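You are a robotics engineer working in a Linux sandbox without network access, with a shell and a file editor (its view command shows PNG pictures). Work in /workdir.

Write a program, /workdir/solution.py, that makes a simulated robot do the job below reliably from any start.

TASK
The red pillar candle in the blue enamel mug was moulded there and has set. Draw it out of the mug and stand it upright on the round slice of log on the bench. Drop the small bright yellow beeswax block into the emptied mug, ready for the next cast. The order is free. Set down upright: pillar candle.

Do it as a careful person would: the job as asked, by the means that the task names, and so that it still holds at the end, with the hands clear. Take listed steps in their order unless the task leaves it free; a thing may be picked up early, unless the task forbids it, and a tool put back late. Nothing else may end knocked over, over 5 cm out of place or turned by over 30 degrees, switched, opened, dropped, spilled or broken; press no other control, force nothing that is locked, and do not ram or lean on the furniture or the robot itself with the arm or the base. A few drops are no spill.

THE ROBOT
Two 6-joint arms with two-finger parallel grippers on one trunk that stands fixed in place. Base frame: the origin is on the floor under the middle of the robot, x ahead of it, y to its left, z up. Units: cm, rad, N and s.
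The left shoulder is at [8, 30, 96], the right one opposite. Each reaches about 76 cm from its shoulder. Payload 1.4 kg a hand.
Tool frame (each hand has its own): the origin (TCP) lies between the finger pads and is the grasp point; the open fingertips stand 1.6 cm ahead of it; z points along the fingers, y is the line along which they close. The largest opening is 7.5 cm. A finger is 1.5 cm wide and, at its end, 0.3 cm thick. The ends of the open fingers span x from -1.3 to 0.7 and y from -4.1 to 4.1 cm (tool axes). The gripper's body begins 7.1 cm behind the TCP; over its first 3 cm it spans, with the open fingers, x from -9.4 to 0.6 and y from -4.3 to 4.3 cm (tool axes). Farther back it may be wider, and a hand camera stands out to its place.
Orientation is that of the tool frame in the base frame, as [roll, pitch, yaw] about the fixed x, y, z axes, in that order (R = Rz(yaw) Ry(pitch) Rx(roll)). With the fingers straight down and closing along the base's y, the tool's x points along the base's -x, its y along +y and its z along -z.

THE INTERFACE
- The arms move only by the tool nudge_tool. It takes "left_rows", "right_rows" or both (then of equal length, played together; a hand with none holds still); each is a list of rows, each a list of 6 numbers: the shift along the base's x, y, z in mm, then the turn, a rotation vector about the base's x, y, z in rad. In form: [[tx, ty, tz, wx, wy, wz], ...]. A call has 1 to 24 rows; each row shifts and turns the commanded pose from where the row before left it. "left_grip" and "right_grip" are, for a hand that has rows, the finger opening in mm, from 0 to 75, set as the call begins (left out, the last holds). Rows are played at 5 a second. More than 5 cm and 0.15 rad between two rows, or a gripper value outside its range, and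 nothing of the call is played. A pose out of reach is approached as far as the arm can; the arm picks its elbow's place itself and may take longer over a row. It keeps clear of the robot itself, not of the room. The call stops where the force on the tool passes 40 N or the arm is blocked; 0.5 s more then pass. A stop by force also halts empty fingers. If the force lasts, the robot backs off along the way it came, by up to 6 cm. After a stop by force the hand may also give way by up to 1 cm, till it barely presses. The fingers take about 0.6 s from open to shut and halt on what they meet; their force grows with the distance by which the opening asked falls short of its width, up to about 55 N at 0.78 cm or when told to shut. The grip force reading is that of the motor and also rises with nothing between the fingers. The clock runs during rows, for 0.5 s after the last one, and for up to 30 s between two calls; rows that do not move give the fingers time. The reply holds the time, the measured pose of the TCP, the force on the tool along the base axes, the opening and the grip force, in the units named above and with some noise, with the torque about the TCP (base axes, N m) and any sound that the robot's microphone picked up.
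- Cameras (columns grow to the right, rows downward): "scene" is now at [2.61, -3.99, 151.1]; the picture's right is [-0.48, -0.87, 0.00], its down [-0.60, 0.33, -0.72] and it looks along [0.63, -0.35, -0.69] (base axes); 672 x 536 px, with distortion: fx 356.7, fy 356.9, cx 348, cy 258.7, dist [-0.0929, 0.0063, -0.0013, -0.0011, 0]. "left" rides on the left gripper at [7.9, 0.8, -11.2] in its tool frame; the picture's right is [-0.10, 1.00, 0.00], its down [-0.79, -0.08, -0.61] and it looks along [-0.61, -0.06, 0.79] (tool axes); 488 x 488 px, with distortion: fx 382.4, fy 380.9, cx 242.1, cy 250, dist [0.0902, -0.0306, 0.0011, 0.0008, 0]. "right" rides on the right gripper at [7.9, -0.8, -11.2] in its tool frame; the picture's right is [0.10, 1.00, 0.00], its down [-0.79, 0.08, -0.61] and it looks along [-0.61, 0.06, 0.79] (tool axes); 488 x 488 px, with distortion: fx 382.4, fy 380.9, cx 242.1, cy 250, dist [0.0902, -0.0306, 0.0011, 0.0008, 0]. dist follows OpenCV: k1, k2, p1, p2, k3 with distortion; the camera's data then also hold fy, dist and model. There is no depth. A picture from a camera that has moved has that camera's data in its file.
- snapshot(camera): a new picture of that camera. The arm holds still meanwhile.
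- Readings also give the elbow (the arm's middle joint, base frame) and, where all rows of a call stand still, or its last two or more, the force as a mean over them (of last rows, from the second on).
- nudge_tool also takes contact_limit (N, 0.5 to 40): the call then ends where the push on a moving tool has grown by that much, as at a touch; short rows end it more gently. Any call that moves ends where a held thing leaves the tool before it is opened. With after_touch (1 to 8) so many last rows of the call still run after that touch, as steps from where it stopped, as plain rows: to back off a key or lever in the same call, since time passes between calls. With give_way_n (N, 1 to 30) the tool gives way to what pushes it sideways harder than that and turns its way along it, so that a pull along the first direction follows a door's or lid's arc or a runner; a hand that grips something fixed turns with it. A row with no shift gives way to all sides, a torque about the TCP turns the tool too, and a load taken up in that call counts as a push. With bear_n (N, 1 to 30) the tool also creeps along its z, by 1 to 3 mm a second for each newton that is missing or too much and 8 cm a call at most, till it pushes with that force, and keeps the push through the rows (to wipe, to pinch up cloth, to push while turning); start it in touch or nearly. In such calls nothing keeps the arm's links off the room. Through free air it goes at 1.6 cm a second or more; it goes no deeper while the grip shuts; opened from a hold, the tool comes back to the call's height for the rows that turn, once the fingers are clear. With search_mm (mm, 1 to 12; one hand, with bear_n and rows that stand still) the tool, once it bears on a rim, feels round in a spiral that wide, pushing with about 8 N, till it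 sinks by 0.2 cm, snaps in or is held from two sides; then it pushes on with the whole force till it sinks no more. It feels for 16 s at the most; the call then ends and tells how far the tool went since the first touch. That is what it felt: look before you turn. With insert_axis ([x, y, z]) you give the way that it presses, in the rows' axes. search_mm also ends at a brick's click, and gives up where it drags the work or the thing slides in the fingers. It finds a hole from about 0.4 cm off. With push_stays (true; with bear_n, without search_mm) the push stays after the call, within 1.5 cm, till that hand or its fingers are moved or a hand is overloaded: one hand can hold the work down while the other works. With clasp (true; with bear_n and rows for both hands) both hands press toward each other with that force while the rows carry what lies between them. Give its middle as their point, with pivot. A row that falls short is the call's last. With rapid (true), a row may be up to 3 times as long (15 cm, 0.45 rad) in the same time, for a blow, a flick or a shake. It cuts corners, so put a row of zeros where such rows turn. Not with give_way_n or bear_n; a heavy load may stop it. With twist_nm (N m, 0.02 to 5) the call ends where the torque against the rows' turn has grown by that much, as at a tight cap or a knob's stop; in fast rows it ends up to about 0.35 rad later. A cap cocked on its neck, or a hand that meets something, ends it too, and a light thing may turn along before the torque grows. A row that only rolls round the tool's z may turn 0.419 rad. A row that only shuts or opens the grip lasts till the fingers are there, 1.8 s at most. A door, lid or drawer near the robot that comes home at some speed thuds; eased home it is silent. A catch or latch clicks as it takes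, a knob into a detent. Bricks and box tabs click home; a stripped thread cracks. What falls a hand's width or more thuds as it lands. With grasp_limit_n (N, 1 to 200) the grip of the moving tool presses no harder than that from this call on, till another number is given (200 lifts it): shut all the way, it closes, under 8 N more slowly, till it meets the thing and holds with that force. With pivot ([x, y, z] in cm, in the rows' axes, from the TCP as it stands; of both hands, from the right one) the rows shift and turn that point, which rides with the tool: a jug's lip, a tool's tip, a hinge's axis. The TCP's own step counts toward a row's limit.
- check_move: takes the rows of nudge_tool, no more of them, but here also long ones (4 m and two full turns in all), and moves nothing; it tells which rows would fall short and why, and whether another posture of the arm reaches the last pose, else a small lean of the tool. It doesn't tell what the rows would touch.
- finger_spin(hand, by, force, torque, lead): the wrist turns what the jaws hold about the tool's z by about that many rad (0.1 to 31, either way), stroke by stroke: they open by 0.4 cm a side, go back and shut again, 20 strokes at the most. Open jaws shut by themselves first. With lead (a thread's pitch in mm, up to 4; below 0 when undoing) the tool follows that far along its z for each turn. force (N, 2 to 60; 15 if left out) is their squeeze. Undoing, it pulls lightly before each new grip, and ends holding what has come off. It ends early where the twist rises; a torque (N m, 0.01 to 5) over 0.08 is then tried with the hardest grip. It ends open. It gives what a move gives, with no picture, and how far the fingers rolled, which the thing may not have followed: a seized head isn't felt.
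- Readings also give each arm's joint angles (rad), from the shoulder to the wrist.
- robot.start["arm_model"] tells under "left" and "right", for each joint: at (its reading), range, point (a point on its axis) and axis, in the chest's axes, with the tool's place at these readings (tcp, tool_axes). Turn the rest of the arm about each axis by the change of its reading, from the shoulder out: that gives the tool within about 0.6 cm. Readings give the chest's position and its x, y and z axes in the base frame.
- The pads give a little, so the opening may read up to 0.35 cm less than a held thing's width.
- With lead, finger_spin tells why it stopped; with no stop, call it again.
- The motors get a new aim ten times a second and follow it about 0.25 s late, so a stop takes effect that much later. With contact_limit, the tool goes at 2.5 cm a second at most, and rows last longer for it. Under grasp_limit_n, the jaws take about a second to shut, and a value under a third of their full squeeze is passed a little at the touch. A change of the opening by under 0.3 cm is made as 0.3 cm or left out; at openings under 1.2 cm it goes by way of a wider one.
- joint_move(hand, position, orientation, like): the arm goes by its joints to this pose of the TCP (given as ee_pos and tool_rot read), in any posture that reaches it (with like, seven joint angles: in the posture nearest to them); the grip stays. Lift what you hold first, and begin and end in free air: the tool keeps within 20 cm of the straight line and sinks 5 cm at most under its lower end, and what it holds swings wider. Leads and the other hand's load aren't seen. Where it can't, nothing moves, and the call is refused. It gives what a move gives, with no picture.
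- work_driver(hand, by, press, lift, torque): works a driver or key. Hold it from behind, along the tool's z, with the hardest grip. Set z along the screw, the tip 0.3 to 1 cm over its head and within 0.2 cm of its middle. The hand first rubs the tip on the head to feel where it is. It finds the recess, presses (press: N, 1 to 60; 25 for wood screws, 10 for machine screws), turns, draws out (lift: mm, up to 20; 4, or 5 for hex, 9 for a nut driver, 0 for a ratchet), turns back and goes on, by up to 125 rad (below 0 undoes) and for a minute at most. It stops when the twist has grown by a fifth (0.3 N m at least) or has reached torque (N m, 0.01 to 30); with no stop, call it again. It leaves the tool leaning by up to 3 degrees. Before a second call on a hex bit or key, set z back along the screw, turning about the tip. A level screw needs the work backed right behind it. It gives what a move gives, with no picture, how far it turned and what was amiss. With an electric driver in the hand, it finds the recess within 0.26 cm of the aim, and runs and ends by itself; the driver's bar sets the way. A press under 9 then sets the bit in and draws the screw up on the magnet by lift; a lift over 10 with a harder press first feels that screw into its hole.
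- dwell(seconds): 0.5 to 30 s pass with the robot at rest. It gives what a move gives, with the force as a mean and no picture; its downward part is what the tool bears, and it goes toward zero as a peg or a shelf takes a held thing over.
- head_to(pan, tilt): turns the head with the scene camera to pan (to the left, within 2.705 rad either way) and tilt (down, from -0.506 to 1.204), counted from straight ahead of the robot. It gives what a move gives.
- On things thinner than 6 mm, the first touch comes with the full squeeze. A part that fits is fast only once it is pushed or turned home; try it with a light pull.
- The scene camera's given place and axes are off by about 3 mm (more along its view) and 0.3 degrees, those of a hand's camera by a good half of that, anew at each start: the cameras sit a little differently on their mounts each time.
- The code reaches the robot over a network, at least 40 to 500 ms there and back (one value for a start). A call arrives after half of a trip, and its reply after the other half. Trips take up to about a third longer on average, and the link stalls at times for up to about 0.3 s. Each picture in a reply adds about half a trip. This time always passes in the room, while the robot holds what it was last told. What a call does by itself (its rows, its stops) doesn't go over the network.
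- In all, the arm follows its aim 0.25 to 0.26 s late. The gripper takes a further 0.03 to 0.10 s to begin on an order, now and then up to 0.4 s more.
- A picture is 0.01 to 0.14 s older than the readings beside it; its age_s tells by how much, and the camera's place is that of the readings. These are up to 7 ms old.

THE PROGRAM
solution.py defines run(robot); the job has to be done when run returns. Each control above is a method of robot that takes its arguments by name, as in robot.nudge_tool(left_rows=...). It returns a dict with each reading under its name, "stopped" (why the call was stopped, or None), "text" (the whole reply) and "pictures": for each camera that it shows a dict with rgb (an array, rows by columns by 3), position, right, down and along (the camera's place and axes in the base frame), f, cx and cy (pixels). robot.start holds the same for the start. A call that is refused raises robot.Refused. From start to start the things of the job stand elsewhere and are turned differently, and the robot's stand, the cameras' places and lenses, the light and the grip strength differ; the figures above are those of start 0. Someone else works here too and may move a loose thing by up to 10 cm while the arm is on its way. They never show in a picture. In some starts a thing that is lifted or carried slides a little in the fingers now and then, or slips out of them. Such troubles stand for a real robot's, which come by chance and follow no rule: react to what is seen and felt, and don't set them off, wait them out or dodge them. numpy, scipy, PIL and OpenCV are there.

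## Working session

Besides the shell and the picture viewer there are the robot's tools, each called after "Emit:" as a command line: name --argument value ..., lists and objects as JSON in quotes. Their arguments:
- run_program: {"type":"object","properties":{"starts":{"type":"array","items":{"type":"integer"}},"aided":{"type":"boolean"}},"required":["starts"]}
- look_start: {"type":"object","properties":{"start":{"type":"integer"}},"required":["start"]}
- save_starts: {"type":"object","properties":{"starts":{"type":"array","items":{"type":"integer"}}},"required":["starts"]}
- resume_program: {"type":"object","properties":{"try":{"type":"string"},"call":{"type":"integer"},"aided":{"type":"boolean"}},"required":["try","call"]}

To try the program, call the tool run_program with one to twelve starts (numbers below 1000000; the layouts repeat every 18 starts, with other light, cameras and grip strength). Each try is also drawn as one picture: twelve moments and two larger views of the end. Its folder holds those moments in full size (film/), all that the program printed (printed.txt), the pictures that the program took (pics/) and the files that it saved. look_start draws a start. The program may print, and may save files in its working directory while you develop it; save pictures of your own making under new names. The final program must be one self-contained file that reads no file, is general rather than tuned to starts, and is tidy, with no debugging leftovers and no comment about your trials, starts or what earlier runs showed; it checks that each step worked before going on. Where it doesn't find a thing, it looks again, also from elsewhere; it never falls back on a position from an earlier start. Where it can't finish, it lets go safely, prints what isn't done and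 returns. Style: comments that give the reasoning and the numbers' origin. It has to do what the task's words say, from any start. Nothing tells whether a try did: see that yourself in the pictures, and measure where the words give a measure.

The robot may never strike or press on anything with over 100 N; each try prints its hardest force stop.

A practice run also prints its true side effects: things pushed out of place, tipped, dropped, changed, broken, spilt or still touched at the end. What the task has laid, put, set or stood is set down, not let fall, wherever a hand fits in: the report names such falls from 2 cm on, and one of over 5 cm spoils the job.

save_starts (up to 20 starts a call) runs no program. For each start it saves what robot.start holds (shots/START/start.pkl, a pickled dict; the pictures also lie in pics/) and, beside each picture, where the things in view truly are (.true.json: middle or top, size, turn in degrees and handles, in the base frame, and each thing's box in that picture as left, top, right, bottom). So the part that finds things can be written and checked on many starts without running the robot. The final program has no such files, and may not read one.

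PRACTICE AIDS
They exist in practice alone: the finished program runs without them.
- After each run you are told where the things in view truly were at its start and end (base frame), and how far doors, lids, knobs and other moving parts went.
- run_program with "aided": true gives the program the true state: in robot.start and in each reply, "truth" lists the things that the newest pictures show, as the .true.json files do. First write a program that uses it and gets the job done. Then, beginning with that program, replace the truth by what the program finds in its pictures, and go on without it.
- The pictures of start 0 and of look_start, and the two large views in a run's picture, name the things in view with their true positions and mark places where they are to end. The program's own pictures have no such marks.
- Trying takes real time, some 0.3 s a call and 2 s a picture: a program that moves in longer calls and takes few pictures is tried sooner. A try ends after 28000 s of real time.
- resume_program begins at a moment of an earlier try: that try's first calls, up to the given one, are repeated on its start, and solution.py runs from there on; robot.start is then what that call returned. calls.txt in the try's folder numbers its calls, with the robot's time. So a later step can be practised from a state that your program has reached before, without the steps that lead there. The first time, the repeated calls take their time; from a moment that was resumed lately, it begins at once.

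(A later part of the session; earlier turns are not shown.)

```bash
cd /workdir && ls && wc -l src/* && cat src/a_head.py src/b_arm.py
```

```text
exp_lib.py
kin.py
mont.py
pics
runs
sheet.py
shots
solution.py
src
start0
t1.py
t10.py
t2.py
t3.py
t4.py
t5.py
t6.py
t7.py
t8.py
t9.py
   65 src/a_head.py
  194 src/b_arm.py
  267 src/c_see.py
   36 src/c_stub.py
  243 src/d_plan.py
  155 src/e_job.py
   43 src/z_aided.py
 1003 total
"""Draw the candle out of its mug, stand it on the log slice, drop the wax block into the mug.

The program works in rounds. Each round swings the arms out of the way, finds the things in
the head camera's picture and does the one step that their state calls for. So every step is
checked by the next round, and a thing that slipped or was moved is simply taken again.
Close to a thing the hand's own camera guides the fingers. Units: cm, rad, N, base frame.
"""
import itertools
from dataclasses import dataclass, replace

import cv2
import numpy as np
from scipy import ndimage
from scipy.optimize import least_squares
from scipy.spatial.transform import Rotation

# Measures of the room and the things.
BENCH = 92.0
CANDLE_RADIUS, CANDLE_HEIGHT = 3.2, 14.0
CANDLE_WEIGHT = 4.1                    # N: 450 cm3 of wax at 0.93 g/cm3
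MUG_RADIUS, MUG_BORE, MUG_HEIGHT, MUG_FLOOR = 4.1, 3.7, 8.5, 0.6
LOG_RADIUS, LOG_FACE, LOG_HEIGHT = 5.0, 4.7, 1.4
BLOCK = np.array([6.0, 3.6, 3.0])
BLOCK_WEIGHT = 0.6                     # N: 65 cm3 of wax
RIM = BENCH + MUG_HEIGHT

UP = np.array([0.0, 0.0, 1.0])
OPEN = 7.5


class Setback(Exception):
    """A step did not go as meant; the next round looks afresh."""


def turn(vector):
    return Rotation.from_rotvec(vector).as_matrix()


def turn_between(first, second):
    """The rotation vector that takes one orientation into another."""
    return Rotation.from_matrix(second @ first.T).as_rotvec()


def level(heading):
    return np.array([np.cos(heading), np.sin(heading), 0.0])


def tool(heading, pitch):
    """Tool axes: fingers toward heading and pitch below level, jaws level, camera underneath."""
    z = np.cos(pitch) * level(heading) - np.sin(pitch) * UP
    y = level(heading + np.pi / 2)
    return np.column_stack([np.cross(y, z), y, z])


def at_height(place, z):
    return np.array([place[0], place[1], z], float)


def apart(first, second):
    """Distance seen from above."""
    return float(np.hypot(first[0] - second[0], first[1] - second[1]))


def wrap(angle, period=2 * np.pi):
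    return (angle + period / 2) % period - period / 2


# ---------------------------------------------------------------------------- the arms

# N m per rad, from the sag under a known weight: the three wrist joints are the soft ones.
STIFFNESS = np.array([80.0, 80.0, 80.0, 10.0, 10.0, 10.0])


def hand_balls(width):
    """The hand as balls (x, y, z, radius) in the tool frame, with the jaws this far open."""
    half = width / 2
    balls = [(9.2, 0, -12.1, 1.8), (6, 0, -12, 1.2), (3, 0, -12, 1.2),     # camera and stalk
             (-4.4, 0, -13, 3.2), (-4.4, 0, -18, 3.2), (-4.4, 0, -23, 3.5),  # wrist
             (-1, 0, -8.3, 1.6)]                                           # body's underside
    for side in (-1, 1):
        balls += [(0.2, side * (half + 0.2), 1.2, 0.5), (0, side * (half + 0.5), -1.5, 0.7),
                  (-0.6, side * (half + 1.4), -5.5, 1.3), (-8, side * (half + 1.4), -6.5, 1.5),
                  (-1, side * 3, -8.3, 1.6)]
    return np.array(balls, float)


class Arm:
    """One arm, steered in joint space.

    The joints are springs: the candle's weight pulls the hand some 5 cm and 8 degrees below its
    command. So the command is the wanted posture, plus the sag under the load, plus a trim that
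    is learnt from the readings and takes up friction.
    """

    def __init__(self, robot, side):
        self.robot, self.side = robot, side
        model = robot.start["arm_model"][side]
        chest = np.array(robot.start["chest position"])
        self.used = [i for i, axis in enumerate(model["axis"]) if np.any(axis)]
        self.zero = np.array(model["at"])[self.used]
        self.points = np.array(model["point"])[self.used] + chest
        self.axes = np.array(model["axis"])[self.used]
        self.axes /= np.linalg.norm(self.axes, axis=1, keepdims=True)
        self.tcp = np.array(model["tcp"]) + chest
        self.frame = Rotation.from_matrix(np.array(model["tool_axes"]).T).as_matrix()
        self.base = self.points[0]

        # Stay 0.05 rad off the stops, and keep the elbow bent by 0.25 rad: that costs 0.4 cm of
        # reach and leaves room for the sag's correction.
        self.low, self.high = np.array(model["range"])[self.used].T + [[0.05], [-0.05]]
        upper, fore = np.diff(self.points[1:4], axis=0)
        bend = np.arccos(upper @ fore / np.linalg.norm(upper) / np.linalg.norm(fore))
        self.low[2] = self.zero[2] - bend + 0.25

        self.reading = robot.start
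        self.restart()

    def restart(self):
        """Take the measured pose as the commanded one, as the robot does after a stop."""
        self.posture = self.joints()
        self.command = self.forward(self.posture)
        self.trim, self.load = np.zeros(6), 0.0

    def joints(self):
        return np.array(self.reading[self.side + "_joint angles"])[self.used]

    def pose(self):
        return (np.array(self.reading[self.side + "_ee_pos"]),
                Rotation.from_euler("xyz", self.reading[self.side + "_tool_rot"]).as_matrix())

    def width(self):
        return self.reading[self.side + "_width"]

    def heading_to(self, place):
        return float(np.arctan2(place[1] - self.base[1], place[0] - self.base[0]))

    def chain(self, posture):
        """The tool's place and axes, and every joint's point and axis."""
        turns = turn(self.axes * (posture - self.zero)[:, None])
        frame, shift, points, axes = np.eye(3), np.zeros(3), [], []
        for point, axis, step in zip(self.points, self.axes, turns):
            points.append(frame @ point + shift)
            axes.append(frame @ axis)
            frame = frame @ step
            shift = points[-1] - frame @ point
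        return frame @ self.tcp + shift, frame @ self.frame, np.array(points), np.array(axes)

    def forward(self, posture):
        return self.chain(posture)[:2]

    def solve(self, place, frame, seed=None, lean=0.01):
        """The posture for a pose, or None if it is out of reach.

        Damped least squares in which the place comes first: at the limit of reach the tool's axes
        give way, by up to lean.
        """
        posture = np.clip(self.zero if seed is None else seed, self.low, self.high)
        for weight in (20.0, 2.0):                  # how many cm a radian counts
            for _ in range(20):
                now, now_frame, points, axes = self.chain(posture)
                shift, swing = place - now, turn_between(now_frame, frame)
                slope = np.vstack([np.cross(axes, now - points).T, weight * axes.T])
                for _ in range(2):                  # again without the joints that are at a stop
                    step = np.linalg.solve(slope.T @ slope + 0.2 * np.eye(6),
                                           slope.T @ np.r_[shift, weight * swing])
                    slope[:, np.where(step > 0, posture >= self.high, posture <= self.low)] = 0
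                if np.abs(step).max() < 3e-4:
                    break
                posture = np.clip(posture + step / max(1, 2 * np.abs(step).max()), self.low, self.high)
            if np.linalg.norm(swing) > lean:
                return None
            if np.linalg.norm(shift) < 0.15:
                return posture
        return None

    def sag(self, posture, load):
        place, _, points, axes = self.chain(posture)
        return load * np.cross(axes, place - points)[:, 2] / 100 / STIFFNESS

    def play(self, path, load=None, trim=None, grip=None):
        """Run through postures, one a row, while load and trim change evenly to new values."""
        load = self.load if load is None else load
        trim = self.trim if trim is None else trim
        rows = []
        for share, posture in zip(np.linspace(0, 1, len(path) + 1)[1:], path):
            offset = (self.sag(posture, self.load + share * (load - self.load))
                      + self.trim + share * (trim - self.trim))
            place, frame = self.forward(posture + offset)
            row = np.r_[10 * (place - self.command[0]), turn_between(self.command[1], frame)]
            # A row may hold 5 cm and 0.15 rad.
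            parts = int(max(np.linalg.norm(row[:3]) / 48, np.linalg.norm(row[3:]) / 0.145)) + 1
            rows += [(row / parts).tolist()] * parts
            self.command = place, frame
        self.posture, self.load, self.trim = path[-1], load, trim
        extra = {} if grip is None else {self.side + "_grip": 10 * grip}
        for first in range(0, len(rows), 24):
            self.reading = self.robot.nudge_tool(**{self.side + "_rows": rows[first:first + 24]},
                                                 **extra)
            if self.reading["stopped"]:
                self.restart()
                raise Setback(self.reading["stopped"])

    @staticmethod
    def shares(count):
        """Fractions of a way for its rows, easing in and out so that nothing swings."""
        even = np.linspace(0, 1, int(count) + 3)[1:]
        return (even + (1 - np.cos(np.pi * even)) / 2) / 2

    def arc(self, start, end):
        """Postures along the joints' own way, at about 15 cm and 0.5 rad a second."""
        (first, first_frame), (last, last_frame) = self.forward(start), self.forward(end)
        count = max(np.linalg.norm(last - first) / 3, np.abs(end - start).max() / 0.12,
                    np.linalg.norm(turn_between(first_frame, last_frame)) / 0.1)
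        return [start + share * (end - start) for share in self.shares(count)]

    def line(self, place, frame, step, lean):
        """Postures along a straight line of the tool, or None if some are out of reach."""
        path = [self.posture]
        first, first_frame = self.forward(path[0])
        swing = np.zeros(3) if frame is None else turn_between(first_frame, frame)
        count = max(np.linalg.norm(place - first) / step, np.linalg.norm(swing) / 0.07)
        for share in self.shares(count):
            path.append(self.solve(first + share * (place - first),
                                   turn(share * swing) @ first_frame, path[-1], lean))
            if path[-1] is None:
                return None
        return path[1:]

    def glide(self, place, frame=None, step=1.5, lean=0.1, **changes):
        path = self.line(place, frame, step, lean)
        if path is None:
            raise Setback("a pose is out of the %s arm's reach" % self.side)
        self.play(path, **changes)

    def miss(self):
        """Shift and turn that lead from the measured pose to the wanted one."""
        (place, frame), (now, now_frame) = self.forward(self.posture), self.forward(self.joints())
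        return place - now, turn_between(now_frame, frame)

    def settle(self, within=0.25, tries=4):
        """Trim the command until the readings show the wanted pose."""
        for _ in range(tries):
            shift, swing = self.miss()
            if np.linalg.norm(shift) < within and np.linalg.norm(swing) < 0.08 * within:
                return
            # The cap keeps a blocked hand from winding up to more than a few newtons.
            trim = np.clip(self.trim + 0.85 * (self.posture - self.joints()), -0.07, 0.07)
            self.play([self.posture] * 2, trim=trim)

    def relax(self):
        """Command the arm to where it is, so that it presses on nothing and won't spring."""
        self.play([self.joints()] * 2, load=0.0, trim=np.zeros(6))

    def grip(self, width):
        """Set the jaws and wait for them: up to 0.5 s till they begin and 0.6 s on the way."""
        self.play([self.posture] * 4, grip=width)

    def look(self):
        return View(self.robot.snapshot(camera=self.side)["pictures"][self.side])
```

```bash
cd /workdir && cat src/c_see.py
```

```text
# ---------------------------------------------------------------------------- seeing

class View:
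    """A picture freed of distortion, as layers that run from 0 to 1 on the things' colours.

    Logarithms cancel light and shade. In log r - 2 log g + log b all woods and greys lie close to
    the picture's median, red wax 1.6 above it and yellow wax 0.6 below. In log b - log r wood lies
    at -1, the mug's outside near 0.3 and its inside near 1.
    """

    def __init__(self, picture):
        self.position = np.array(picture["position"], float)
        self.axes = np.column_stack([picture["right"], picture["down"], picture["along"]])
        self.lens = np.array([[picture["f"], 0, picture["cx"]],
                              [0, picture.get("fy", picture["f"]), picture["cy"]], [0, 0, 1]])
        rgb = cv2.GaussianBlur(np.asarray(picture["rgb"], np.float32), (0, 0), 0.7)
        maps = cv2.initUndistortRectifyMap(self.lens, np.array(picture.get("dist", np.zeros(5))),
                                           None, self.lens, rgb.shape[1::-1], cv2.CV_32FC1)
        rgb = cv2.remap(rgb, *maps, cv2.INTER_LINEAR, borderMode=cv2.BORDER_REPLICATE)
        r, g, b = np.log(rgb + 6).transpose(2, 0, 1)            # the 6 tames noise in the dark
        self.light, self.pale, self.warmth, self.tint = g, b, r - b, r - 2 * g + b
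        self.tint -= np.median(self.tint)
        self.red = np.clip((self.tint - 0.3) / 1.3, 0, 1)
        self.yellow = np.clip((-self.tint - 0.05) / 0.6, 0, 1)
        self.blue = np.clip((0.8 - self.warmth) / 1.6, 0, 1)
        # In the hand's own shadow the candle is all but black.
        self.red_or_black = np.maximum(self.red, np.clip(3.7 - g, 0, 1))

    def pixels(self, points):
        seen = (points - self.position) @ self.axes @ self.lens.T
        return seen[..., :2] / np.maximum(seen[..., 2:], 1.0)

    def place(self, pixel, z):
        """The point at height z that this pixel shows."""
        ray = self.axes @ np.linalg.solve(self.lens, [*pixel, 1.0])
        return self.position + ray * (z - self.position[2]) / min(ray[2], -1e-3)

    @staticmethod
    def read(layer, pixels):
        """A layer's values at these pixels, NaN outside the picture."""
        return ndimage.map_coordinates(layer, [pixels[..., 1], pixels[..., 0]], order=1, cval=np.nan)

    def level_of(self, layer, points):
        """A layer's usual value where these points appear."""
        return np.median(np.nan_to_num(self.read(layer, self.pixels(points))))

    def outline(self, cloud):
        """Points along the silhouette of a convex cloud, and its outward normals in the picture."""
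        flat = self.pixels(cloud)
        ring = cv2.convexHull(flat.astype(np.float32), returnPoints=False).ravel()
        ring = np.r_[ring, ring[0]]
        run = np.r_[0, np.cumsum(np.linalg.norm(np.diff(flat[ring], axis=0), axis=1))]
        marks = np.linspace(0, run[-1], int(np.clip(run[-1] / 6, 80, 240)), endpoint=False)
        points = np.column_stack([np.interp(marks, run, cloud[ring, i]) for i in range(3)])
        along = self.pixels(np.roll(points, -1, axis=0)) - self.pixels(np.roll(points, 1, axis=0))
        return points, along[:, ::-1] * [1, -1] / np.linalg.norm(along, axis=1, keepdims=True)

    def edges(self, layer, pixels, normals, reach):
        """How far along each normal the layer drops most, and by how much."""
        offsets = np.arange(-reach - 1.5, reach + 1.6, 0.5)
        profile = self.read(layer, pixels[:, None] + offsets[:, None] * normals[:, None])
        drop, offsets = np.nan_to_num(profile[:, :-6] - profile[:, 6:]), offsets[3:-3]
        best = np.argmax(drop * (1 - 0.3 * (offsets / reach) ** 2), axis=1)
        height = drop[np.arange(len(best)), best]
        peak = np.maximum(drop - 0.6 * height[:, None], 0) * (np.abs(offsets - offsets[best, None]) < 3)
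        return peak @ offsets / (peak.sum(axis=1) + 1e-9), height


def hoop(centre, radius):
    return centre + radius * np.array([level(angle) for angle in np.arange(36) * np.pi / 18])


def candle_cloud(foot, low=0.0, taper=0.0):
    """The candle from low upward; its top edge is rounded by 0.25 cm."""
    return np.vstack([hoop(foot + low * UP, CANDLE_RADIUS - taper),
                      hoop(foot + (CANDLE_HEIGHT - 0.25) * UP, CANDLE_RADIUS),
                      hoop(foot + CANDLE_HEIGHT * UP, CANDLE_RADIUS - 0.25)])


def mug_clouds(foot):
    """The mug's tapering body, and its mouth, which is a deeper blue than the steel rim."""
    rim = foot + MUG_HEIGHT * UP
    return [np.vstack([hoop(foot, MUG_RADIUS - 0.8), hoop(rim, MUG_RADIUS)]), hoop(rim, MUG_BORE)]


@dataclass
class Block:
    centre: np.ndarray
    frame: np.ndarray

    @property
    def height(self):
        return np.abs(self.frame[2]) @ BLOCK

    def corners(self, rounding=0.0):
        signs = np.array(list(itertools.product((-0.5, 0.5), repeat=3)))
        sizes = BLOCK - 2 * rounding * (1 - np.eye(3)) if rounding else [BLOCK]
        return np.vstack([signs * size for size in sizes]) @ self.frame.T + self.centre


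@dataclass
class Match:
    """How a shape had to be moved, a turn about pivot and a shift, to lie on its picture."""
    pivot: np.ndarray
    shift: np.ndarray
    swing: np.ndarray
    support: float = 0.0          # the share of its outline that lies on an edge

    def move(self, points):
        return (points - self.pivot) @ turn(self.swing).T + self.pivot + self.shift


def match(view, layer, clouds, pivot, spread, search, above=-np.inf):
    """Lay the outlines of convex clouds onto the edges where a layer drops.

    spread is the doubt in the shift and the turn, search the first doubt in pixels. Outline below
    the height above is hidden or no real edge, and is left out.
    """
    spread = np.array(spread, float)

    def moved(guess):
        return Match(pivot, *np.split(guess * spread, 2))

    def contour(guess):
        state = moved(guess)
        points, normals = map(np.vstack, zip(*(view.outline(state.move(cloud)) for cloud in clouds)))
        pixels = view.pixels(points)
        points = (points - pivot - state.shift) @ turn(state.swing) + pivot
        used = (points[:, 2] > above) & np.isfinite(view.read(layer, pixels))
        return points[used], pixels[used], normals[used]

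    guess = np.zeros(6)
    for reach in (None, 2 + search / 8, 2 + search / 16, 3, 2):
        points, pixels, normals = contour(guess)
        if len(points) < 12:
            return moved(guess)
        if reach is None:             # first slide the whole outline over the picture
            steps = np.linspace(-search, search, 31)
            slides = np.array(list(itertools.product(steps, steps)))[:, None]
            soft = cv2.GaussianBlur(np.nan_to_num(layer), (0, 0), 0.5 + search / 30)
            band = (1 + search / 12) * normals
            drop = view.read(soft, pixels + slides - band) - view.read(soft, pixels + slides + band)
            slide = slides[np.argmax(np.nan_to_num(np.minimum(drop, 0.5)).sum(axis=1)), 0]
            offsets, weights = normals @ slide, np.ones(len(points))
        else:
            offsets, drop = view.edges(layer, pixels, normals, reach)
            weights = np.clip(drop / 0.1 - 0.5, 0, 1)

        def misfit(trial):
            gone = np.sum((view.pixels(moved(trial).move(points)) - pixels) * normals, axis=1)
            # Neighbouring points err alike, so each counts as if it were 2 pixels in doubt.
            gap = np.arcsinh(gone - offsets) if reach else gone - offsets
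            return np.r_[weights * gap / 2, trial]

        guess = least_squares(misfit, guess, method="lm", xtol=1e-3, ftol=1e-3).x
    points, pixels, normals = contour(guess)
    offsets, drop = view.edges(layer, pixels, normals, 4)
    agree = (np.abs(offsets) < 1.2 + search / 40) & (drop > 0.1)
    return replace(moved(guess), support=agree.sum() / max(len(agree), 35))


# The part of the bench that the arms can serve.
CELL = 0.5
AREA_X, AREA_Y = np.arange(36, 86, CELL), np.arange(-62, 56, CELL)


def from_above(view, layer, z):
    """A layer as a map of that area, true for what lies at height z."""
    cells = np.stack(np.meshgrid(AREA_X, AREA_Y, z, indexing="ij"), axis=-1)[:, :, 0]
    return view.read(layer, view.pixels(cells))


def on_bench(view, layer):
    """A layer's usual value on the bench top, which fills most of the area's far part."""
    return np.nanmedian(from_above(view, layer, BENCH)[AREA_X > 56])


def peaks(chart, z, least, count):
    """The places of the highest local peaks of such a map."""
    chart = np.nan_to_num(chart)
    cells = np.argwhere((chart == ndimage.maximum_filter(chart, 13)) & (chart > least))
    cells = sorted(cells, key=lambda cell: -chart[tuple(cell)])[:count]
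    return [np.array([AREA_X[i], AREA_Y[j], z]) for i, j in cells]


def blobs(view, layer, z, size, least, count=4):
    """Places on the bench over which a layer is high, at height z and over this size."""
    chart = np.nan_to_num(from_above(view, layer, z))
    return peaks(ndimage.gaussian_filter(chart, size), BENCH, least, count)


ON_BENCH = (5, 5, 0, 0, 0, 0)     # the doubt about a round thing that stands at a known height


def best_of(found, least):
    """From pairs of support and thing, the thing with the best support if that is enough."""
    NOTE.append(sorted(round(float(f[0]), 2) for f in found)[-3:])
    support, thing = max(found, key=lambda pair: pair[0], default=(0, None))
    return thing if support > least else None


def find_empty_mug(view):
    """The foot of the mug, if no candle stands in it."""
    found = []
    for seed in blobs(view, view.blue, BENCH + 5, 4, 0.45):
        fit = match(view, view.blue, mug_clouds(seed), seed, ON_BENCH, 12)
        mouth = hoop(fit.move(seed) + MUG_HEIGHT * UP, 2.5)
        if view.level_of(view.blue, mouth) > 0.7:
            found.append((fit.support, fit.move(seed)))
    return best_of(found, 0.5)


def find_candle(view, height, in_mug=False):
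    """The foot of the candle, if it stands upright at this height."""
    low = RIM - height if in_mug else 0.0
    found = []
    for seed in blobs(view, view.red, BENCH + 10, 3, 0.5):
        seed = at_height(seed, height)
        # Against the pale wood, blur eats 0.45 cm off the dark foot.
        fit = match(view, view.red, [candle_cloud(seed, low, 0 if in_mug else 0.45)], seed, ON_BENCH,
                    15, above=RIM + 0.3 if in_mug else -np.inf)
        foot = fit.move(seed)
        below = view.level_of(view.blue, hoop(at_height(foot, BENCH + 1.5), 2))
        if view.level_of(view.red, hoop(foot + 11 * UP, 2)) > 0.6 and (below > 0.35) == in_mug:
            found.append((fit.support, foot))
    return best_of(found, 0.6)


def find_log(view):
    """The middle of the log's top: a wooden disc that is paler than its bark and the bench."""
    top = BENCH + LOG_HEIGHT
    wooden = (np.abs(view.tint) < 0.35) & (view.warmth > on_bench(view, view.warmth) - 0.7)
    paleness = np.clip(view.pale - on_bench(view, view.pale), -0.6, 1)
    chart, wood = (np.nan_to_num(from_above(view, layer, top)) for layer in (paleness, 1.0 * wooden))
    disc = np.zeros_like(chart)
    for way in hoop(np.zeros(3), 1 / CELL):
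        def at(radius, source=chart):
            return ndimage.shift(source, -radius * way[:2], order=1, mode="nearest")
        face = at(LOG_FACE - 0.7)
        paler = np.minimum(face - at(LOG_RADIUS + 0.3), face - at(LOG_RADIUS + 2))
        disc += np.clip(np.minimum(paler, face + 0.3), -0.05, 0.25) * at(LOG_FACE - 0.7, wood) / 36
    found = []
    for seed in peaks(disc, top, 0.06, 6):
        fit = match(view, np.where(wooden, paleness, np.nan), [hoop(seed, LOG_FACE)], seed, ON_BENCH, 2)
        found.append((fit.support, fit.move(seed)))
    return best_of(found, 0.6)


def find_block(view):
    """The block where it lies on the bench, on any of its faces."""
    bench_light = on_bench(view, view.light)
    found = []
    for seed in blobs(view, view.yellow, BENCH + 1.5, 2.5, 0.35, count=10):
        # Brass and the cupboard's varnish have the same hue, but are darker than the bench.
        if view.level_of(view.light, hoop(seed + 2.5 * UP, 0.8)) < bench_light - 0.15:
            continue
        for tip, doubt in (([0, 0, 0], 0), ([np.pi / 2, 0, 0], 0.03), ([0, np.pi / 2, 0], 0.05)):
            for yaw in np.arange(4) * np.pi / 4:
                block = Block(seed, turn(yaw * UP) @ turn(tip))
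                block.centre = seed + block.height / 2 * UP
                fit = match(view, view.yellow, [block.corners(0.25)], block.centre,
                            (5, 5, 0, 0, 0, 1), 6)
                found.append((fit.support - doubt,
                              Block(fit.move(block.centre), turn(fit.swing) @ block.frame)))
    return best_of(found, 0.6)
```

```bash
cd /workdir && cat src/d_plan.py src/e_job.py src/c_stub.py src/z_aided.py
```

```text
# ---------------------------------------------------------------------------- planning

GRIP_DEPTH = 0.8      # the candle's axis lies this far behind the TCP, well onto the pads
CARRY_LOW = 96.0      # the carried candle's foot: 1 cm over the block, 2.6 cm over the log
CARRY_HIGH = RIM + 1.7
TRAVEL_FLOOR = 101.0  # a travelling hand stays above the mug, the jar and the tools on the bench


def clearance(place, frame, width, posts):
    """Least gap from the hand to upright cylinders (x, y, radius, top)."""
    balls = hand_balls(width)
    centres = balls[:, :3] @ frame.T + place
    gap = np.inf
    for x, y, radius, top in posts:
        beside = np.maximum(np.hypot(centres[:, 0] - x, centres[:, 1] - y) - radius, 0)
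        gap = min(gap, np.min(np.hypot(beside, np.maximum(centres[:, 2] - top, 0)) - balls[:, 3]))
    return gap


def headroom(place, frame, width=OPEN, tips=True):
    """Height of the hand's lowest point, with or without the fingers' front halves."""
    balls = hand_balls(width)
    balls = balls if tips else balls[balls[:, 2] < -3]
    return np.min(balls[:, :3] @ frame[2] + place[2] - balls[:, 3])


def crowding(poses, scene, skip, width=OPEN):
    """A cost for hand poses close to the bench or to things; infinite where they would touch."""
    cost = 0.0
    for place, frame in poses:
        gap = min(clearance(place, frame, width, scene.posts(skip)),
                  headroom(place, frame, width, tips=False) - BENCH - 0.5)
        if gap < 0.4:
            return np.inf
        cost = max(cost, 2 * max(0, 2.5 - gap) ** 2 + 6 * scene.unknown_near(place, frame))
    return cost


def candle_grip(foot, heading, pitch, below):
    """The hand's pose on a candle that stands at foot, held so far below its top."""
    return foot + (CANDLE_HEIGHT - below) * UP + GRIP_DEPTH * level(heading), tool(heading, pitch)


def backed_off(pose, distance):
    """A candle grip drawn back and a little up, which keeps the camera off the bench."""
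    place, frame = pose
    back = -at_height(frame[:, 2], 0) / np.hypot(*frame[:2, 2])
    return place + distance * (back + 0.25 * UP), frame


def carry_route(start, end, mug):
    """Places of the candle's foot on its way: high only where it has to clear the mug."""
    route = []
    for share in np.linspace(0, 1, int(apart(start, end) / 1.5) + 2):
        spot = start + share * (end - start)
        beyond = apart(spot, mug) - (MUG_RADIUS + CANDLE_RADIUS + 1.5)
        route.append(at_height(spot, np.clip(CARRY_HIGH - 2 * beyond, CARRY_LOW, CARRY_HIGH)))
    return route


@dataclass
class Carry:
    cost: float
    arm: Arm
    pitch: float
    below: float
    headings: tuple
    target: np.ndarray


def plan_carry(arms, scene, start, target):
    """The best way for one arm to take the candle from start to target, or None.

    The candle stays upright, so one pitch has to serve all the way. A flat hand reaches farthest,
    but its camera hangs just over the bench; 25 degrees is comfortable, 6 the least that clears.
    """
    route = carry_route(start, target, scene.mug)
    best = None
    for arm, pitch, below in itertools.product(arms, (25, 20, 16, 12, 9, 6), (3.3, 2.3)):
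        cost = (25 - pitch) ** 2 / 30 + 2 * (3.3 - below)
        pitch, headings = np.radians(pitch), []
        for foot, above in ((start, route[0]), (target, route[-1])):
            options = [(np.inf, 0.0)]
            for swerve in (0, 0.2, -0.2, 0.4, -0.4):
                if best and cost + 12 * swerve ** 2 >= best.cost:
                    break
                heading = arm.heading_to(foot) + swerve
                # The extra 0.5 cm is room for the hand camera's corrections.
                grip = candle_grip(foot, heading, pitch, below)
                if arm.solve(*candle_grip(above + 0.5 * level(heading), heading, pitch, below)) is None:
                    continue
                near = crowding([backed_off(grip, d) for d in (0, 4, 8)], scene, ("candle", "rim"))
                options.append((near + 12 * swerve ** 2, heading))
            extra, heading = min(options)
            cost += extra
            headings.append(heading)
        if cost < (best.cost if best else np.inf):
            turning = np.linspace(*headings, len(route))
            if all(arm.solve(*candle_grip(spot, heading, pitch, below)) is not None
                   for spot, heading in zip(route, turning)):
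                best = Carry(cost, arm, pitch, below, tuple(headings), target)
    return best


def plan_candle(arms, scene):
    """Straight onto the log if one arm does that with ease, else by way of a free spot.

    The mug and the log can each lie at the limit of a different arm. Then one arm stands the
    candle on the bench between the shoulders, and the other takes it on in the next round.
    """
    goal = at_height(scene.log, BENCH + LOG_HEIGHT)
    best = plan_carry(arms, scene, scene.candle, goal)
    detour = 14.0
    if best and best.cost < detour:
        return best
    spots = scene.free_spots(CANDLE_RADIUS + 2.5, skip=("candle",))
    spots.sort(key=lambda spot: max(apart(spot, arm.base) for arm in arms))
    for spot in [spot for spot in spots if apart(spot, scene.candle) > 5][:4]:
        first = plan_carry(arms, scene, scene.candle, spot)
        second = first and plan_carry(arms, scene, spot, goal)
        if second and (best is None or first.cost + second.cost + detour < best.cost):
            first.cost += second.cost + detour
            best = first
    return best


@dataclass
class Pick:
    cost: float
    arm: Arm
    size: float           # the block's size between the jaws
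    opening: float
    place: np.ndarray
    frame: np.ndarray
    drop_pitch: float = 0.0
    lay: tuple = None     # the hand's pose that lays the block down anew, if it has to be turned


def block_grip(block, frame, opening, along):
    """Where the TCP goes on the block: along is 1 toward its far end, -1 toward its near end."""
    ahead = level(np.arctan2(-frame[0, 1], frame[1, 1]))
    length = np.abs(ahead @ block.frame) @ BLOCK
    place = block.centre + along * max(0, length / 2 - 1.8) * ahead + (block.height / 2 - 1.2) * UP
    return place + max(0, BENCH + 0.55 - headroom(place, frame, opening)) * UP


def block_picks(arms, scene, block, along):
    """All the grips that reach the block."""
    for arm, axis, sign in itertools.product(arms, range(3), (1, -1)):
        across = sign * block.frame[:, axis]
        heading = np.arctan2(-across[0], across[1])
        aside = wrap(heading - arm.heading_to(block.centre))
        if abs(across[2]) > 0.5 or abs(aside) > 1.65 or apart(block.centre, arm.base) > 70:
            continue
        # Leaning the jaws by 11 degrees gains 4 cm of reach across the arm's line, or 1 cm of room
        # beside the mug; a smaller opening gains room too.
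        for lean, pitch in itertools.product((0, 0.2, -0.2), np.radians(range(38, 80, 4))):
            frame = turn(lean * level(heading)) @ tool(heading, pitch)
            options = []
            for spare, extra in ((2.6, 0.0), (1.6, 2.0)):
                opening = min(OPEN, BLOCK[axis] + spare)
                place = block_grip(block, frame, opening, along)
                way_in = [(place - d * frame[:, 2], frame) for d in (0, 3, 7)]
                cost = (crowding(way_in, scene, ("block",), opening) + extra + 25 * abs(lean)
                        + abs(aside) + 2 * (along < 0))
                options.append(Pick(cost, arm, BLOCK[axis], opening, place, frame))
            pick = min(options, key=lambda option: option.cost)
            if pick.cost < np.inf and arm.solve(
                    pick.place + 0.5 * level(arm.heading_to(pick.place)), frame) is not None:
                yield pick


def offer(corners, frame):
    """Where the TCP goes to let the block go, from the middle of the mug's mouth.

    corners are the held block's, in the tool frame. The hand goes as low as leaves the part that is
    inside no longer than 4.6 cm, of the 6.4 cm that the bore offers a thing of this width, with the
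    fingers 0.7 cm over the rim and the camera 1.2 cm over the bench. That part is centred.
    """
    corners = corners @ frame.T
    shares = np.linspace(0, 1, 21)[:, None]
    points = np.vstack([a + shares * (b - a) for a, b in itertools.combinations(corners, 2)])
    heading = np.arctan2(frame[1, 2], frame[0, 2])
    ways = np.array([level(heading), level(heading + np.pi / 2)])
    lowest = max(1.8, 1.2 - MUG_HEIGHT - headroom(np.zeros(3), frame))
    for height in lowest + np.arange(0, 4, 0.2):
        inside = points[points[:, 2] < max(0.3 - height, points[:, 2].min() + 2)] @ ways.T
        if np.ptp(inside[:, 0]) < 4.6 or height > -points[:, 2].min() - 1.7:
            break
    return height * UP - (inside.max(axis=0) + inside.min(axis=0)) / 2 @ ways


def plan_drop(arms, scene, block):
    """The grip that brings the block most nearly end first over the mug, or None.

    Lying flat, the block's diagonal is 7.0 cm and the mug's bore about 7.4 cm, so it could jam.
    Taken steeply by its far end and offered with a flat hand, it hangs below the fingers at the
    difference of the two pitches.
    """
    options = []
    for pick, pitch in itertools.product(block_picks(arms, scene, block, along=1), (1, 5, 9, 13, 18)):
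        frame = tool(pick.arm.heading_to(scene.mug), np.radians(pitch))
        slope = np.degrees(np.arcsin(min(1, abs(frame[2] @ pick.frame.T @ block.frame[:, 0]))))
        if slope > 36:
            cost = pick.cost + max(0, 65 - slope) ** 2 / 50 + max(0, 13 - pitch) ** 2 / 30
            options.append(replace(pick, cost=cost, drop_pitch=np.radians(pitch)))
    for pick in sorted(options, key=lambda option: option.cost):
        heading = pick.arm.heading_to(scene.mug)
        frame = tool(heading, pick.drop_pitch)
        place = at_height(scene.mug, RIM) + offer((block.corners() - pick.place) @ pick.frame, frame)
        if (clearance(place, frame, pick.opening, scene.posts(("block", "rim", "mug"))) > 0.5
                and pick.arm.solve(at_height(place, RIM + 6) + 0.5 * level(heading), frame) is not None):
            return pick
    return None


def plan_block(arms, scene):
    """Straight into the mug if the block lies well, else first turned or drawn nearer."""
    block = scene.block
    best = plan_drop(arms, scene, block)
    detour = 14.0
    if best and best.cost < detour + 6:
        return best
    picks = [pick for along in (0, -1) for pick in block_picks(arms, scene, block, along)]
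    picks = sorted(picks, key=lambda pick: pick.cost)[:20]
    spots = scene.free_spots(4.5, skip=("block",))
    spots = [spot for spot in spots if 3 < apart(spot, block.centre) < 14]
    spots.sort(key=lambda spot: min(apart(spot, arm.base) for arm in arms)
               + 0.3 * apart(spot, block.centre))
    for spot, angle in itertools.product([block.centre] + spots[:2], (0, 0.5, -0.5, 0.9, -0.9)):
        swing = turn(angle * UP)
        laid = Block(at_height(spot, block.centre[2]), swing @ block.frame)
        then = plan_drop(arms, scene, laid)
        for pick in picks if then else ():
            place, frame = laid.centre + swing @ (pick.place - block.centre), swing @ pick.frame
            cost = (then.cost + pick.cost + detour
                    + crowding([(place, frame)], scene, ("block",), pick.opening))
            if (cost < (best.cost if best else np.inf)
                    and pick.arm.solve(place + 1.5 * UP, frame) is not None):
                best = replace(pick, cost=cost, lay=(place, frame))
    return best


# ---------------------------------------------------------------------------- the job

class Job:
    def __init__(self, robot):
        self.robot = robot
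        self.arms = [Arm(robot, "left"), Arm(robot, "right")]
        self.scene = None

    # Getting about

    @staticmethod
    def tucked(arm, heading, height=109.0):
        """A folded posture that can swing about in front of the bench."""
        return arm.solve(at_height(arm.base + 32 * level(heading), height), tool(heading, 0.7))

    def travel(self, arm, goal):
        """Go to a posture by the joints: directly if that is clear, else folded up in between."""
        ends = [arm.forward(arm.posture), arm.forward(goal)]
        posts = self.scene.posts() if self.scene else []
        floor = min([TRAVEL_FLOOR] + [headroom(*end) for end in ends]) - 0.5
        gap = min([3.0] + [clearance(*end, OPEN, posts) for end in ends]) - 0.3
        first, last = (arm.heading_to(place) for place, _ in ends)
        for stops in ([], [self.tucked(arm, last)], [self.tucked(arm, first)],
                      [self.tucked(arm, first), self.tucked(arm, last)],
                      [self.tucked(arm, first, 120), self.tucked(arm, last, 120)]):
            stops = [arm.posture, *stops, goal]
            path = [step for pair in zip(stops, stops[1:]) for step in arm.arc(*pair)]
            if all(headroom(*pose) > floor and clearance(*pose, OPEN, posts) > gap
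                   for pose in map(arm.forward, path)):
                break
        arm.play(path, trim=np.zeros(6))

    @staticmethod
    def raised(arm, place, frame):
        """A posture over this pose with the hand at travelling height, drawn in as reach needs."""
        place = place + max(0, TRAVEL_FLOOR - headroom(place, frame)) * UP
        for inward in range(25):
            posture = arm.solve(place - inward * level(arm.heading_to(place)), frame, lean=0.3)
            if posture is not None:
                return posture
        raise Setback("the %s arm finds no way up" % arm.side)

    def approach(self, arm, place, frame, opening=OPEN):
        self.travel(arm, self.raised(arm, place, frame))
        arm.glide(place, frame, step=2.5, lean=0.5, grip=opening)
        arm.settle(0.5)

    def park(self, arm):
        """Swing the arm outward, where it hides nothing from the head camera."""
        goal = self.tucked(arm, 0.6 * np.sign(arm.base[1]))
        if np.abs(goal - arm.posture).max() > 0.01:
            self.travel(arm, goal)

    def withdraw(self, arm, place, frame):
        """Draw the open hand back to this pose, then rise to travelling height."""
        arm.glide(place, frame, lean=0.5)
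        arm.play(arm.arc(arm.posture, self.raised(arm, place, frame)))

    # The candle

    def move_candle(self):
        plan = plan_candle(self.arms, self.scene)
        if plan is None:
            raise Setback("no arm can carry the candle to the log")
        arm, foot = plan.arm, self.scene.candle
        heading = plan.headings[0]
        grip = candle_grip(foot, heading, plan.pitch, plan.below)
        self.approach(arm, *backed_off(grip, 11))
        for distance in (6.5, 3.5, 0):
            self.note('candle', arm, arm.look())
            arm.glide(*backed_off(grip, distance), step=1)
            arm.settle()
        arm.grip(0)
        self.note('candle held', arm, arm.look())
        try:
            arm.play([arm.posture] * 5, load=CANDLE_WEIGHT)
            route = carry_route(foot, plan.target, self.scene.mug)
            for z in np.linspace(foot[2], route[0][2], int((route[0][2] - foot[2]) / 3) + 2)[1:]:
                arm.glide(*candle_grip(at_height(foot, z), heading, plan.pitch, plan.below), step=0.8)
                arm.settle(0.5, 2)
            self.note('candle held', arm, arm.look())
            self.note('scene', arm, self.robot.snapshot(camera='scene'))
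            path = [arm.posture]
            for spot, heading in zip(route, np.linspace(*plan.headings, len(route))):
                path.append(arm.solve(*candle_grip(spot, heading, plan.pitch, plan.below), path[-1]))
            arm.play(path)
            arm.settle(0.4)
            self.note('candle held', arm, arm.look())
            self.note('scene', arm, self.robot.snapshot(camera='scene'))
            grip = candle_grip(plan.target, heading, plan.pitch, plan.below)
            arm.glide(grip[0] + 0.8 * UP, step=0.6)
            arm.settle(0.3)
            arm.glide(grip[0] - 0.4 * UP, step=0.4)
            arm.play([arm.posture] * 8, load=0.0, trim=np.zeros(6))
            self.note('candle down', arm, arm.look())
            arm.relax()
        finally:
            arm.grip(OPEN)
            self.withdraw(arm, *backed_off(arm.forward(arm.posture), 9))

    # The block

    def move_block(self):
        plan = plan_block(self.arms, self.scene)
        if plan is None:
            raise Setback("no arm can take the block")
        arm, block = plan.arm, self.scene.block
        print('block plan', plan.size, plan.opening, plan.frame[2], np.degrees(plan.drop_pitch), plan.lay is not None)
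        self.approach(arm, plan.place - 7.5 * plan.frame[:, 2], plan.frame, plan.opening)
        for distance in (4, 0):
            self.note('block', arm, arm.look())
            arm.glide(plan.place - distance * plan.frame[:, 2], plan.frame, step=1, lean=0.3)
            arm.settle()
        self.note('block', arm, arm.look())
        arm.grip(0)
        self.note('block held', arm, arm.look())
        if plan.lay:
            try:
                arm.glide(plan.place - 1.5 * plan.frame[:, 2], step=0.8, load=BLOCK_WEIGHT)
                arm.glide(plan.lay[0] + 1.2 * UP, plan.lay[1])
                arm.settle(0.3)
                arm.glide(plan.lay[0] - 0.2 * UP, step=0.5, load=0.0)
                arm.relax()
            finally:
                arm.grip(plan.opening)
                place, frame = arm.forward(arm.posture)
                self.withdraw(arm, place - 5 * frame[:, 2], frame)
            return
        mug = self.scene.mug
        heading = arm.heading_to(mug)
        frame = tool(heading, plan.drop_pitch)
        corners = (block.corners() - plan.place) @ plan.frame
        try:
            arm.glide(plan.place + 2.5 * UP, lean=0.3, step=1, load=BLOCK_WEIGHT)
            arm.glide(at_height(plan.place, RIM + 6.5), tool(arm.heading_to(plan.place), 0.5), lean=0.3)
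            arm.glide(at_height(mug, RIM + 6.5) - 8 * level(heading), tool(heading, 0.5), lean=0.3)
            arm.settle(0.4)
            self.note('mug far', arm, arm.look())
            release = at_height(mug, RIM) + offer(corners, frame)
            low = -(corners @ frame[2]).min()
            arm.glide(at_height(release, RIM + low + 1.5) - 4 * level(heading), frame)
            arm.settle()
            self.note('mug mid', arm, arm.look())
            arm.glide(at_height(release, RIM + low + 1), frame)
            arm.settle()
            self.note('mug over', arm, arm.look())
            arm.glide(release, frame, step=0.6)
            arm.settle(0.3, 1)
        finally:
            arm.grip(plan.opening)
            arm.play([arm.posture], load=0.0)
            place, frame = arm.forward(arm.posture)
            self.withdraw(arm, place + 3 * UP - 3 * level(heading), frame)

class View:
    def __init__(self,p): self.p=p
@dataclass
class Block:
    centre: np.ndarray
    frame: np.ndarray
    @property
    def height(self): return np.abs(self.frame[2])@BLOCK
    def corners(self): return np.array(list(itertools.product((-.5, .5), repeat=3))) * BLOCK @ self.frame.T + self.centre
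@dataclass
class Scene:
    candle: np.ndarray
    mug: np.ndarray
    log: np.ndarray
    block: Block
    edge: float
    def posts(self, skip=()):
        posts={"log":[(*self.log[:2],LOG_RADIUS,BENCH+LOG_HEIGHT)],
               "mug":[(*self.mug[:2],MUG_RADIUS,RIM-2.5)], "rim":[(*self.mug[:2],MUG_RADIUS,RIM)],
               "candle":[(*self.candle[:2],CANDLE_RADIUS,self.candle[2]+CANDLE_HEIGHT+1)]}
        if self.block:
            b=self.block; top=b.centre[2]+np.abs(b.frame[2])@BLOCK/2
            posts["block"]=[(*(b.centre+s*b.frame[:,0])[:2],2.3,top) for s in (-1.5,1.5)]
        return [p for n,l in posts.items() if n not in skip for p in l]
    def unknown_near(self,place,frame): return 0
    def free_spots(self,radius,skip=()):
        return [np.array([x,y,BENCH]) for x in np.arange(self.edge+radius,75,2) for y in np.arange(-40,16,2)
                if all(apart((x,y),p)>p[2]+radius for p in self.posts(skip))]
def truth_scene(things,edge):
    T={t['name']:t for t in things if t['centre'][2]>85}
    c=np.array(T['pillar candle']['centre'])-[0,0,7]
    m=T['enamel mug']; mug=np.array(m['centre'])-1.93*level(np.radians(m['yaw']))
    b=T.get('beeswax block')
    blk=b and Block(np.array(b['centre']),turn(np.radians(b['yaw'])*UP))
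    return Scene(c,at_height(mug,92),at_height(T['plain log slice']['centre'],92),blk,edge)

import pickle
np.set_printoptions(precision=2,suppress=True,linewidth=170)
class Rec:
    def __init__(s,r): s.r=r; s.start=r.start; s.T={}; s.last=None; s.upd(r.start); s.n=0
    def upd(s,o):
        for t in o.get('truth',[]):
            if 'centre' in t and (t['centre'][2]>85 or t['name']!='beeswax block'): s.T[t['name']]=t
    def __getattr__(s,n):
        if n=='Refused': return s.r.Refused
        def f(**k):
            o=getattr(s.r,n)(**k); s.upd(o); s.n+=1
            if n=='snapshot': s.last=o
            if o.get('stopped'): print('   STOP',s.n,o['stopped'])
            if 'sound' in o.get('text','').lower() or 'heard' in o.get('text','').lower(): print('   SND',[l for l in o['text'].split('\n') if 'sound' in l.lower() or 'heard' in l.lower()])
            return o
        return f
def run(robot):
    import sys; sys.stdout=open('out.txt','w',buffering=1)
    r=Rec(robot); job=Job(r); log=[]
    def note(tag,arm,v):
        pic=list(r.last['pictures'].items())[0]
        log.append(dict(tag=tag,side=arm and arm.side,cam=pic[0],pic=pic[1],truth=dict(r.T),fresh=[t['name'] for t in r.last['truth']],pose=arm and arm.pose(),width=arm and arm.width()))
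        c=r.T.get('pillar candle'); b=r.T.get('beeswax block'); m=r.T.get('enamel mug')
        if tag!='survey' and 'held' not in tag and 'down' not in tag: return
        print(r.n,tag,*( (arm.side[0],arm.pose()[0],'w',arm.width()) if arm else ()),'C',c['centre'],c['tilt'],'M',m['centre'],'B',b and (b['centre'],b['yaw'],b['tilt']),'L',r.T['plain log slice']['centre'][:2])
    job.note=note
    for arm in job.arms: job.park(arm)
    r.head_to(pan=-0.1,tilt=0.75)
    try:
      for i in range(7):
        note('survey',None,r.snapshot(camera='scene'))
        edge=r.T['wicked candle jar']['centre'][0]-10 if 'electric branding iron' not in r.T else r.T['electric branding iron']['centre'][0]-29.2
        job.scene=sc=truth_scene(list(r.T.values()),edge)
        if r.T['pillar candle']['tilt']>20: print('FALLEN');break
        try:
            if apart(sc.candle,sc.log)>2: job.move_candle()
            elif apart(sc.block.centre,sc.mug)>3: job.move_block()
            else: print('DONE'); break
        except Setback as e: print('setback',e)
        for arm in job.arms: job.park(arm)
    finally:
      pickle.dump(log,open('log.pkl','wb'))
```

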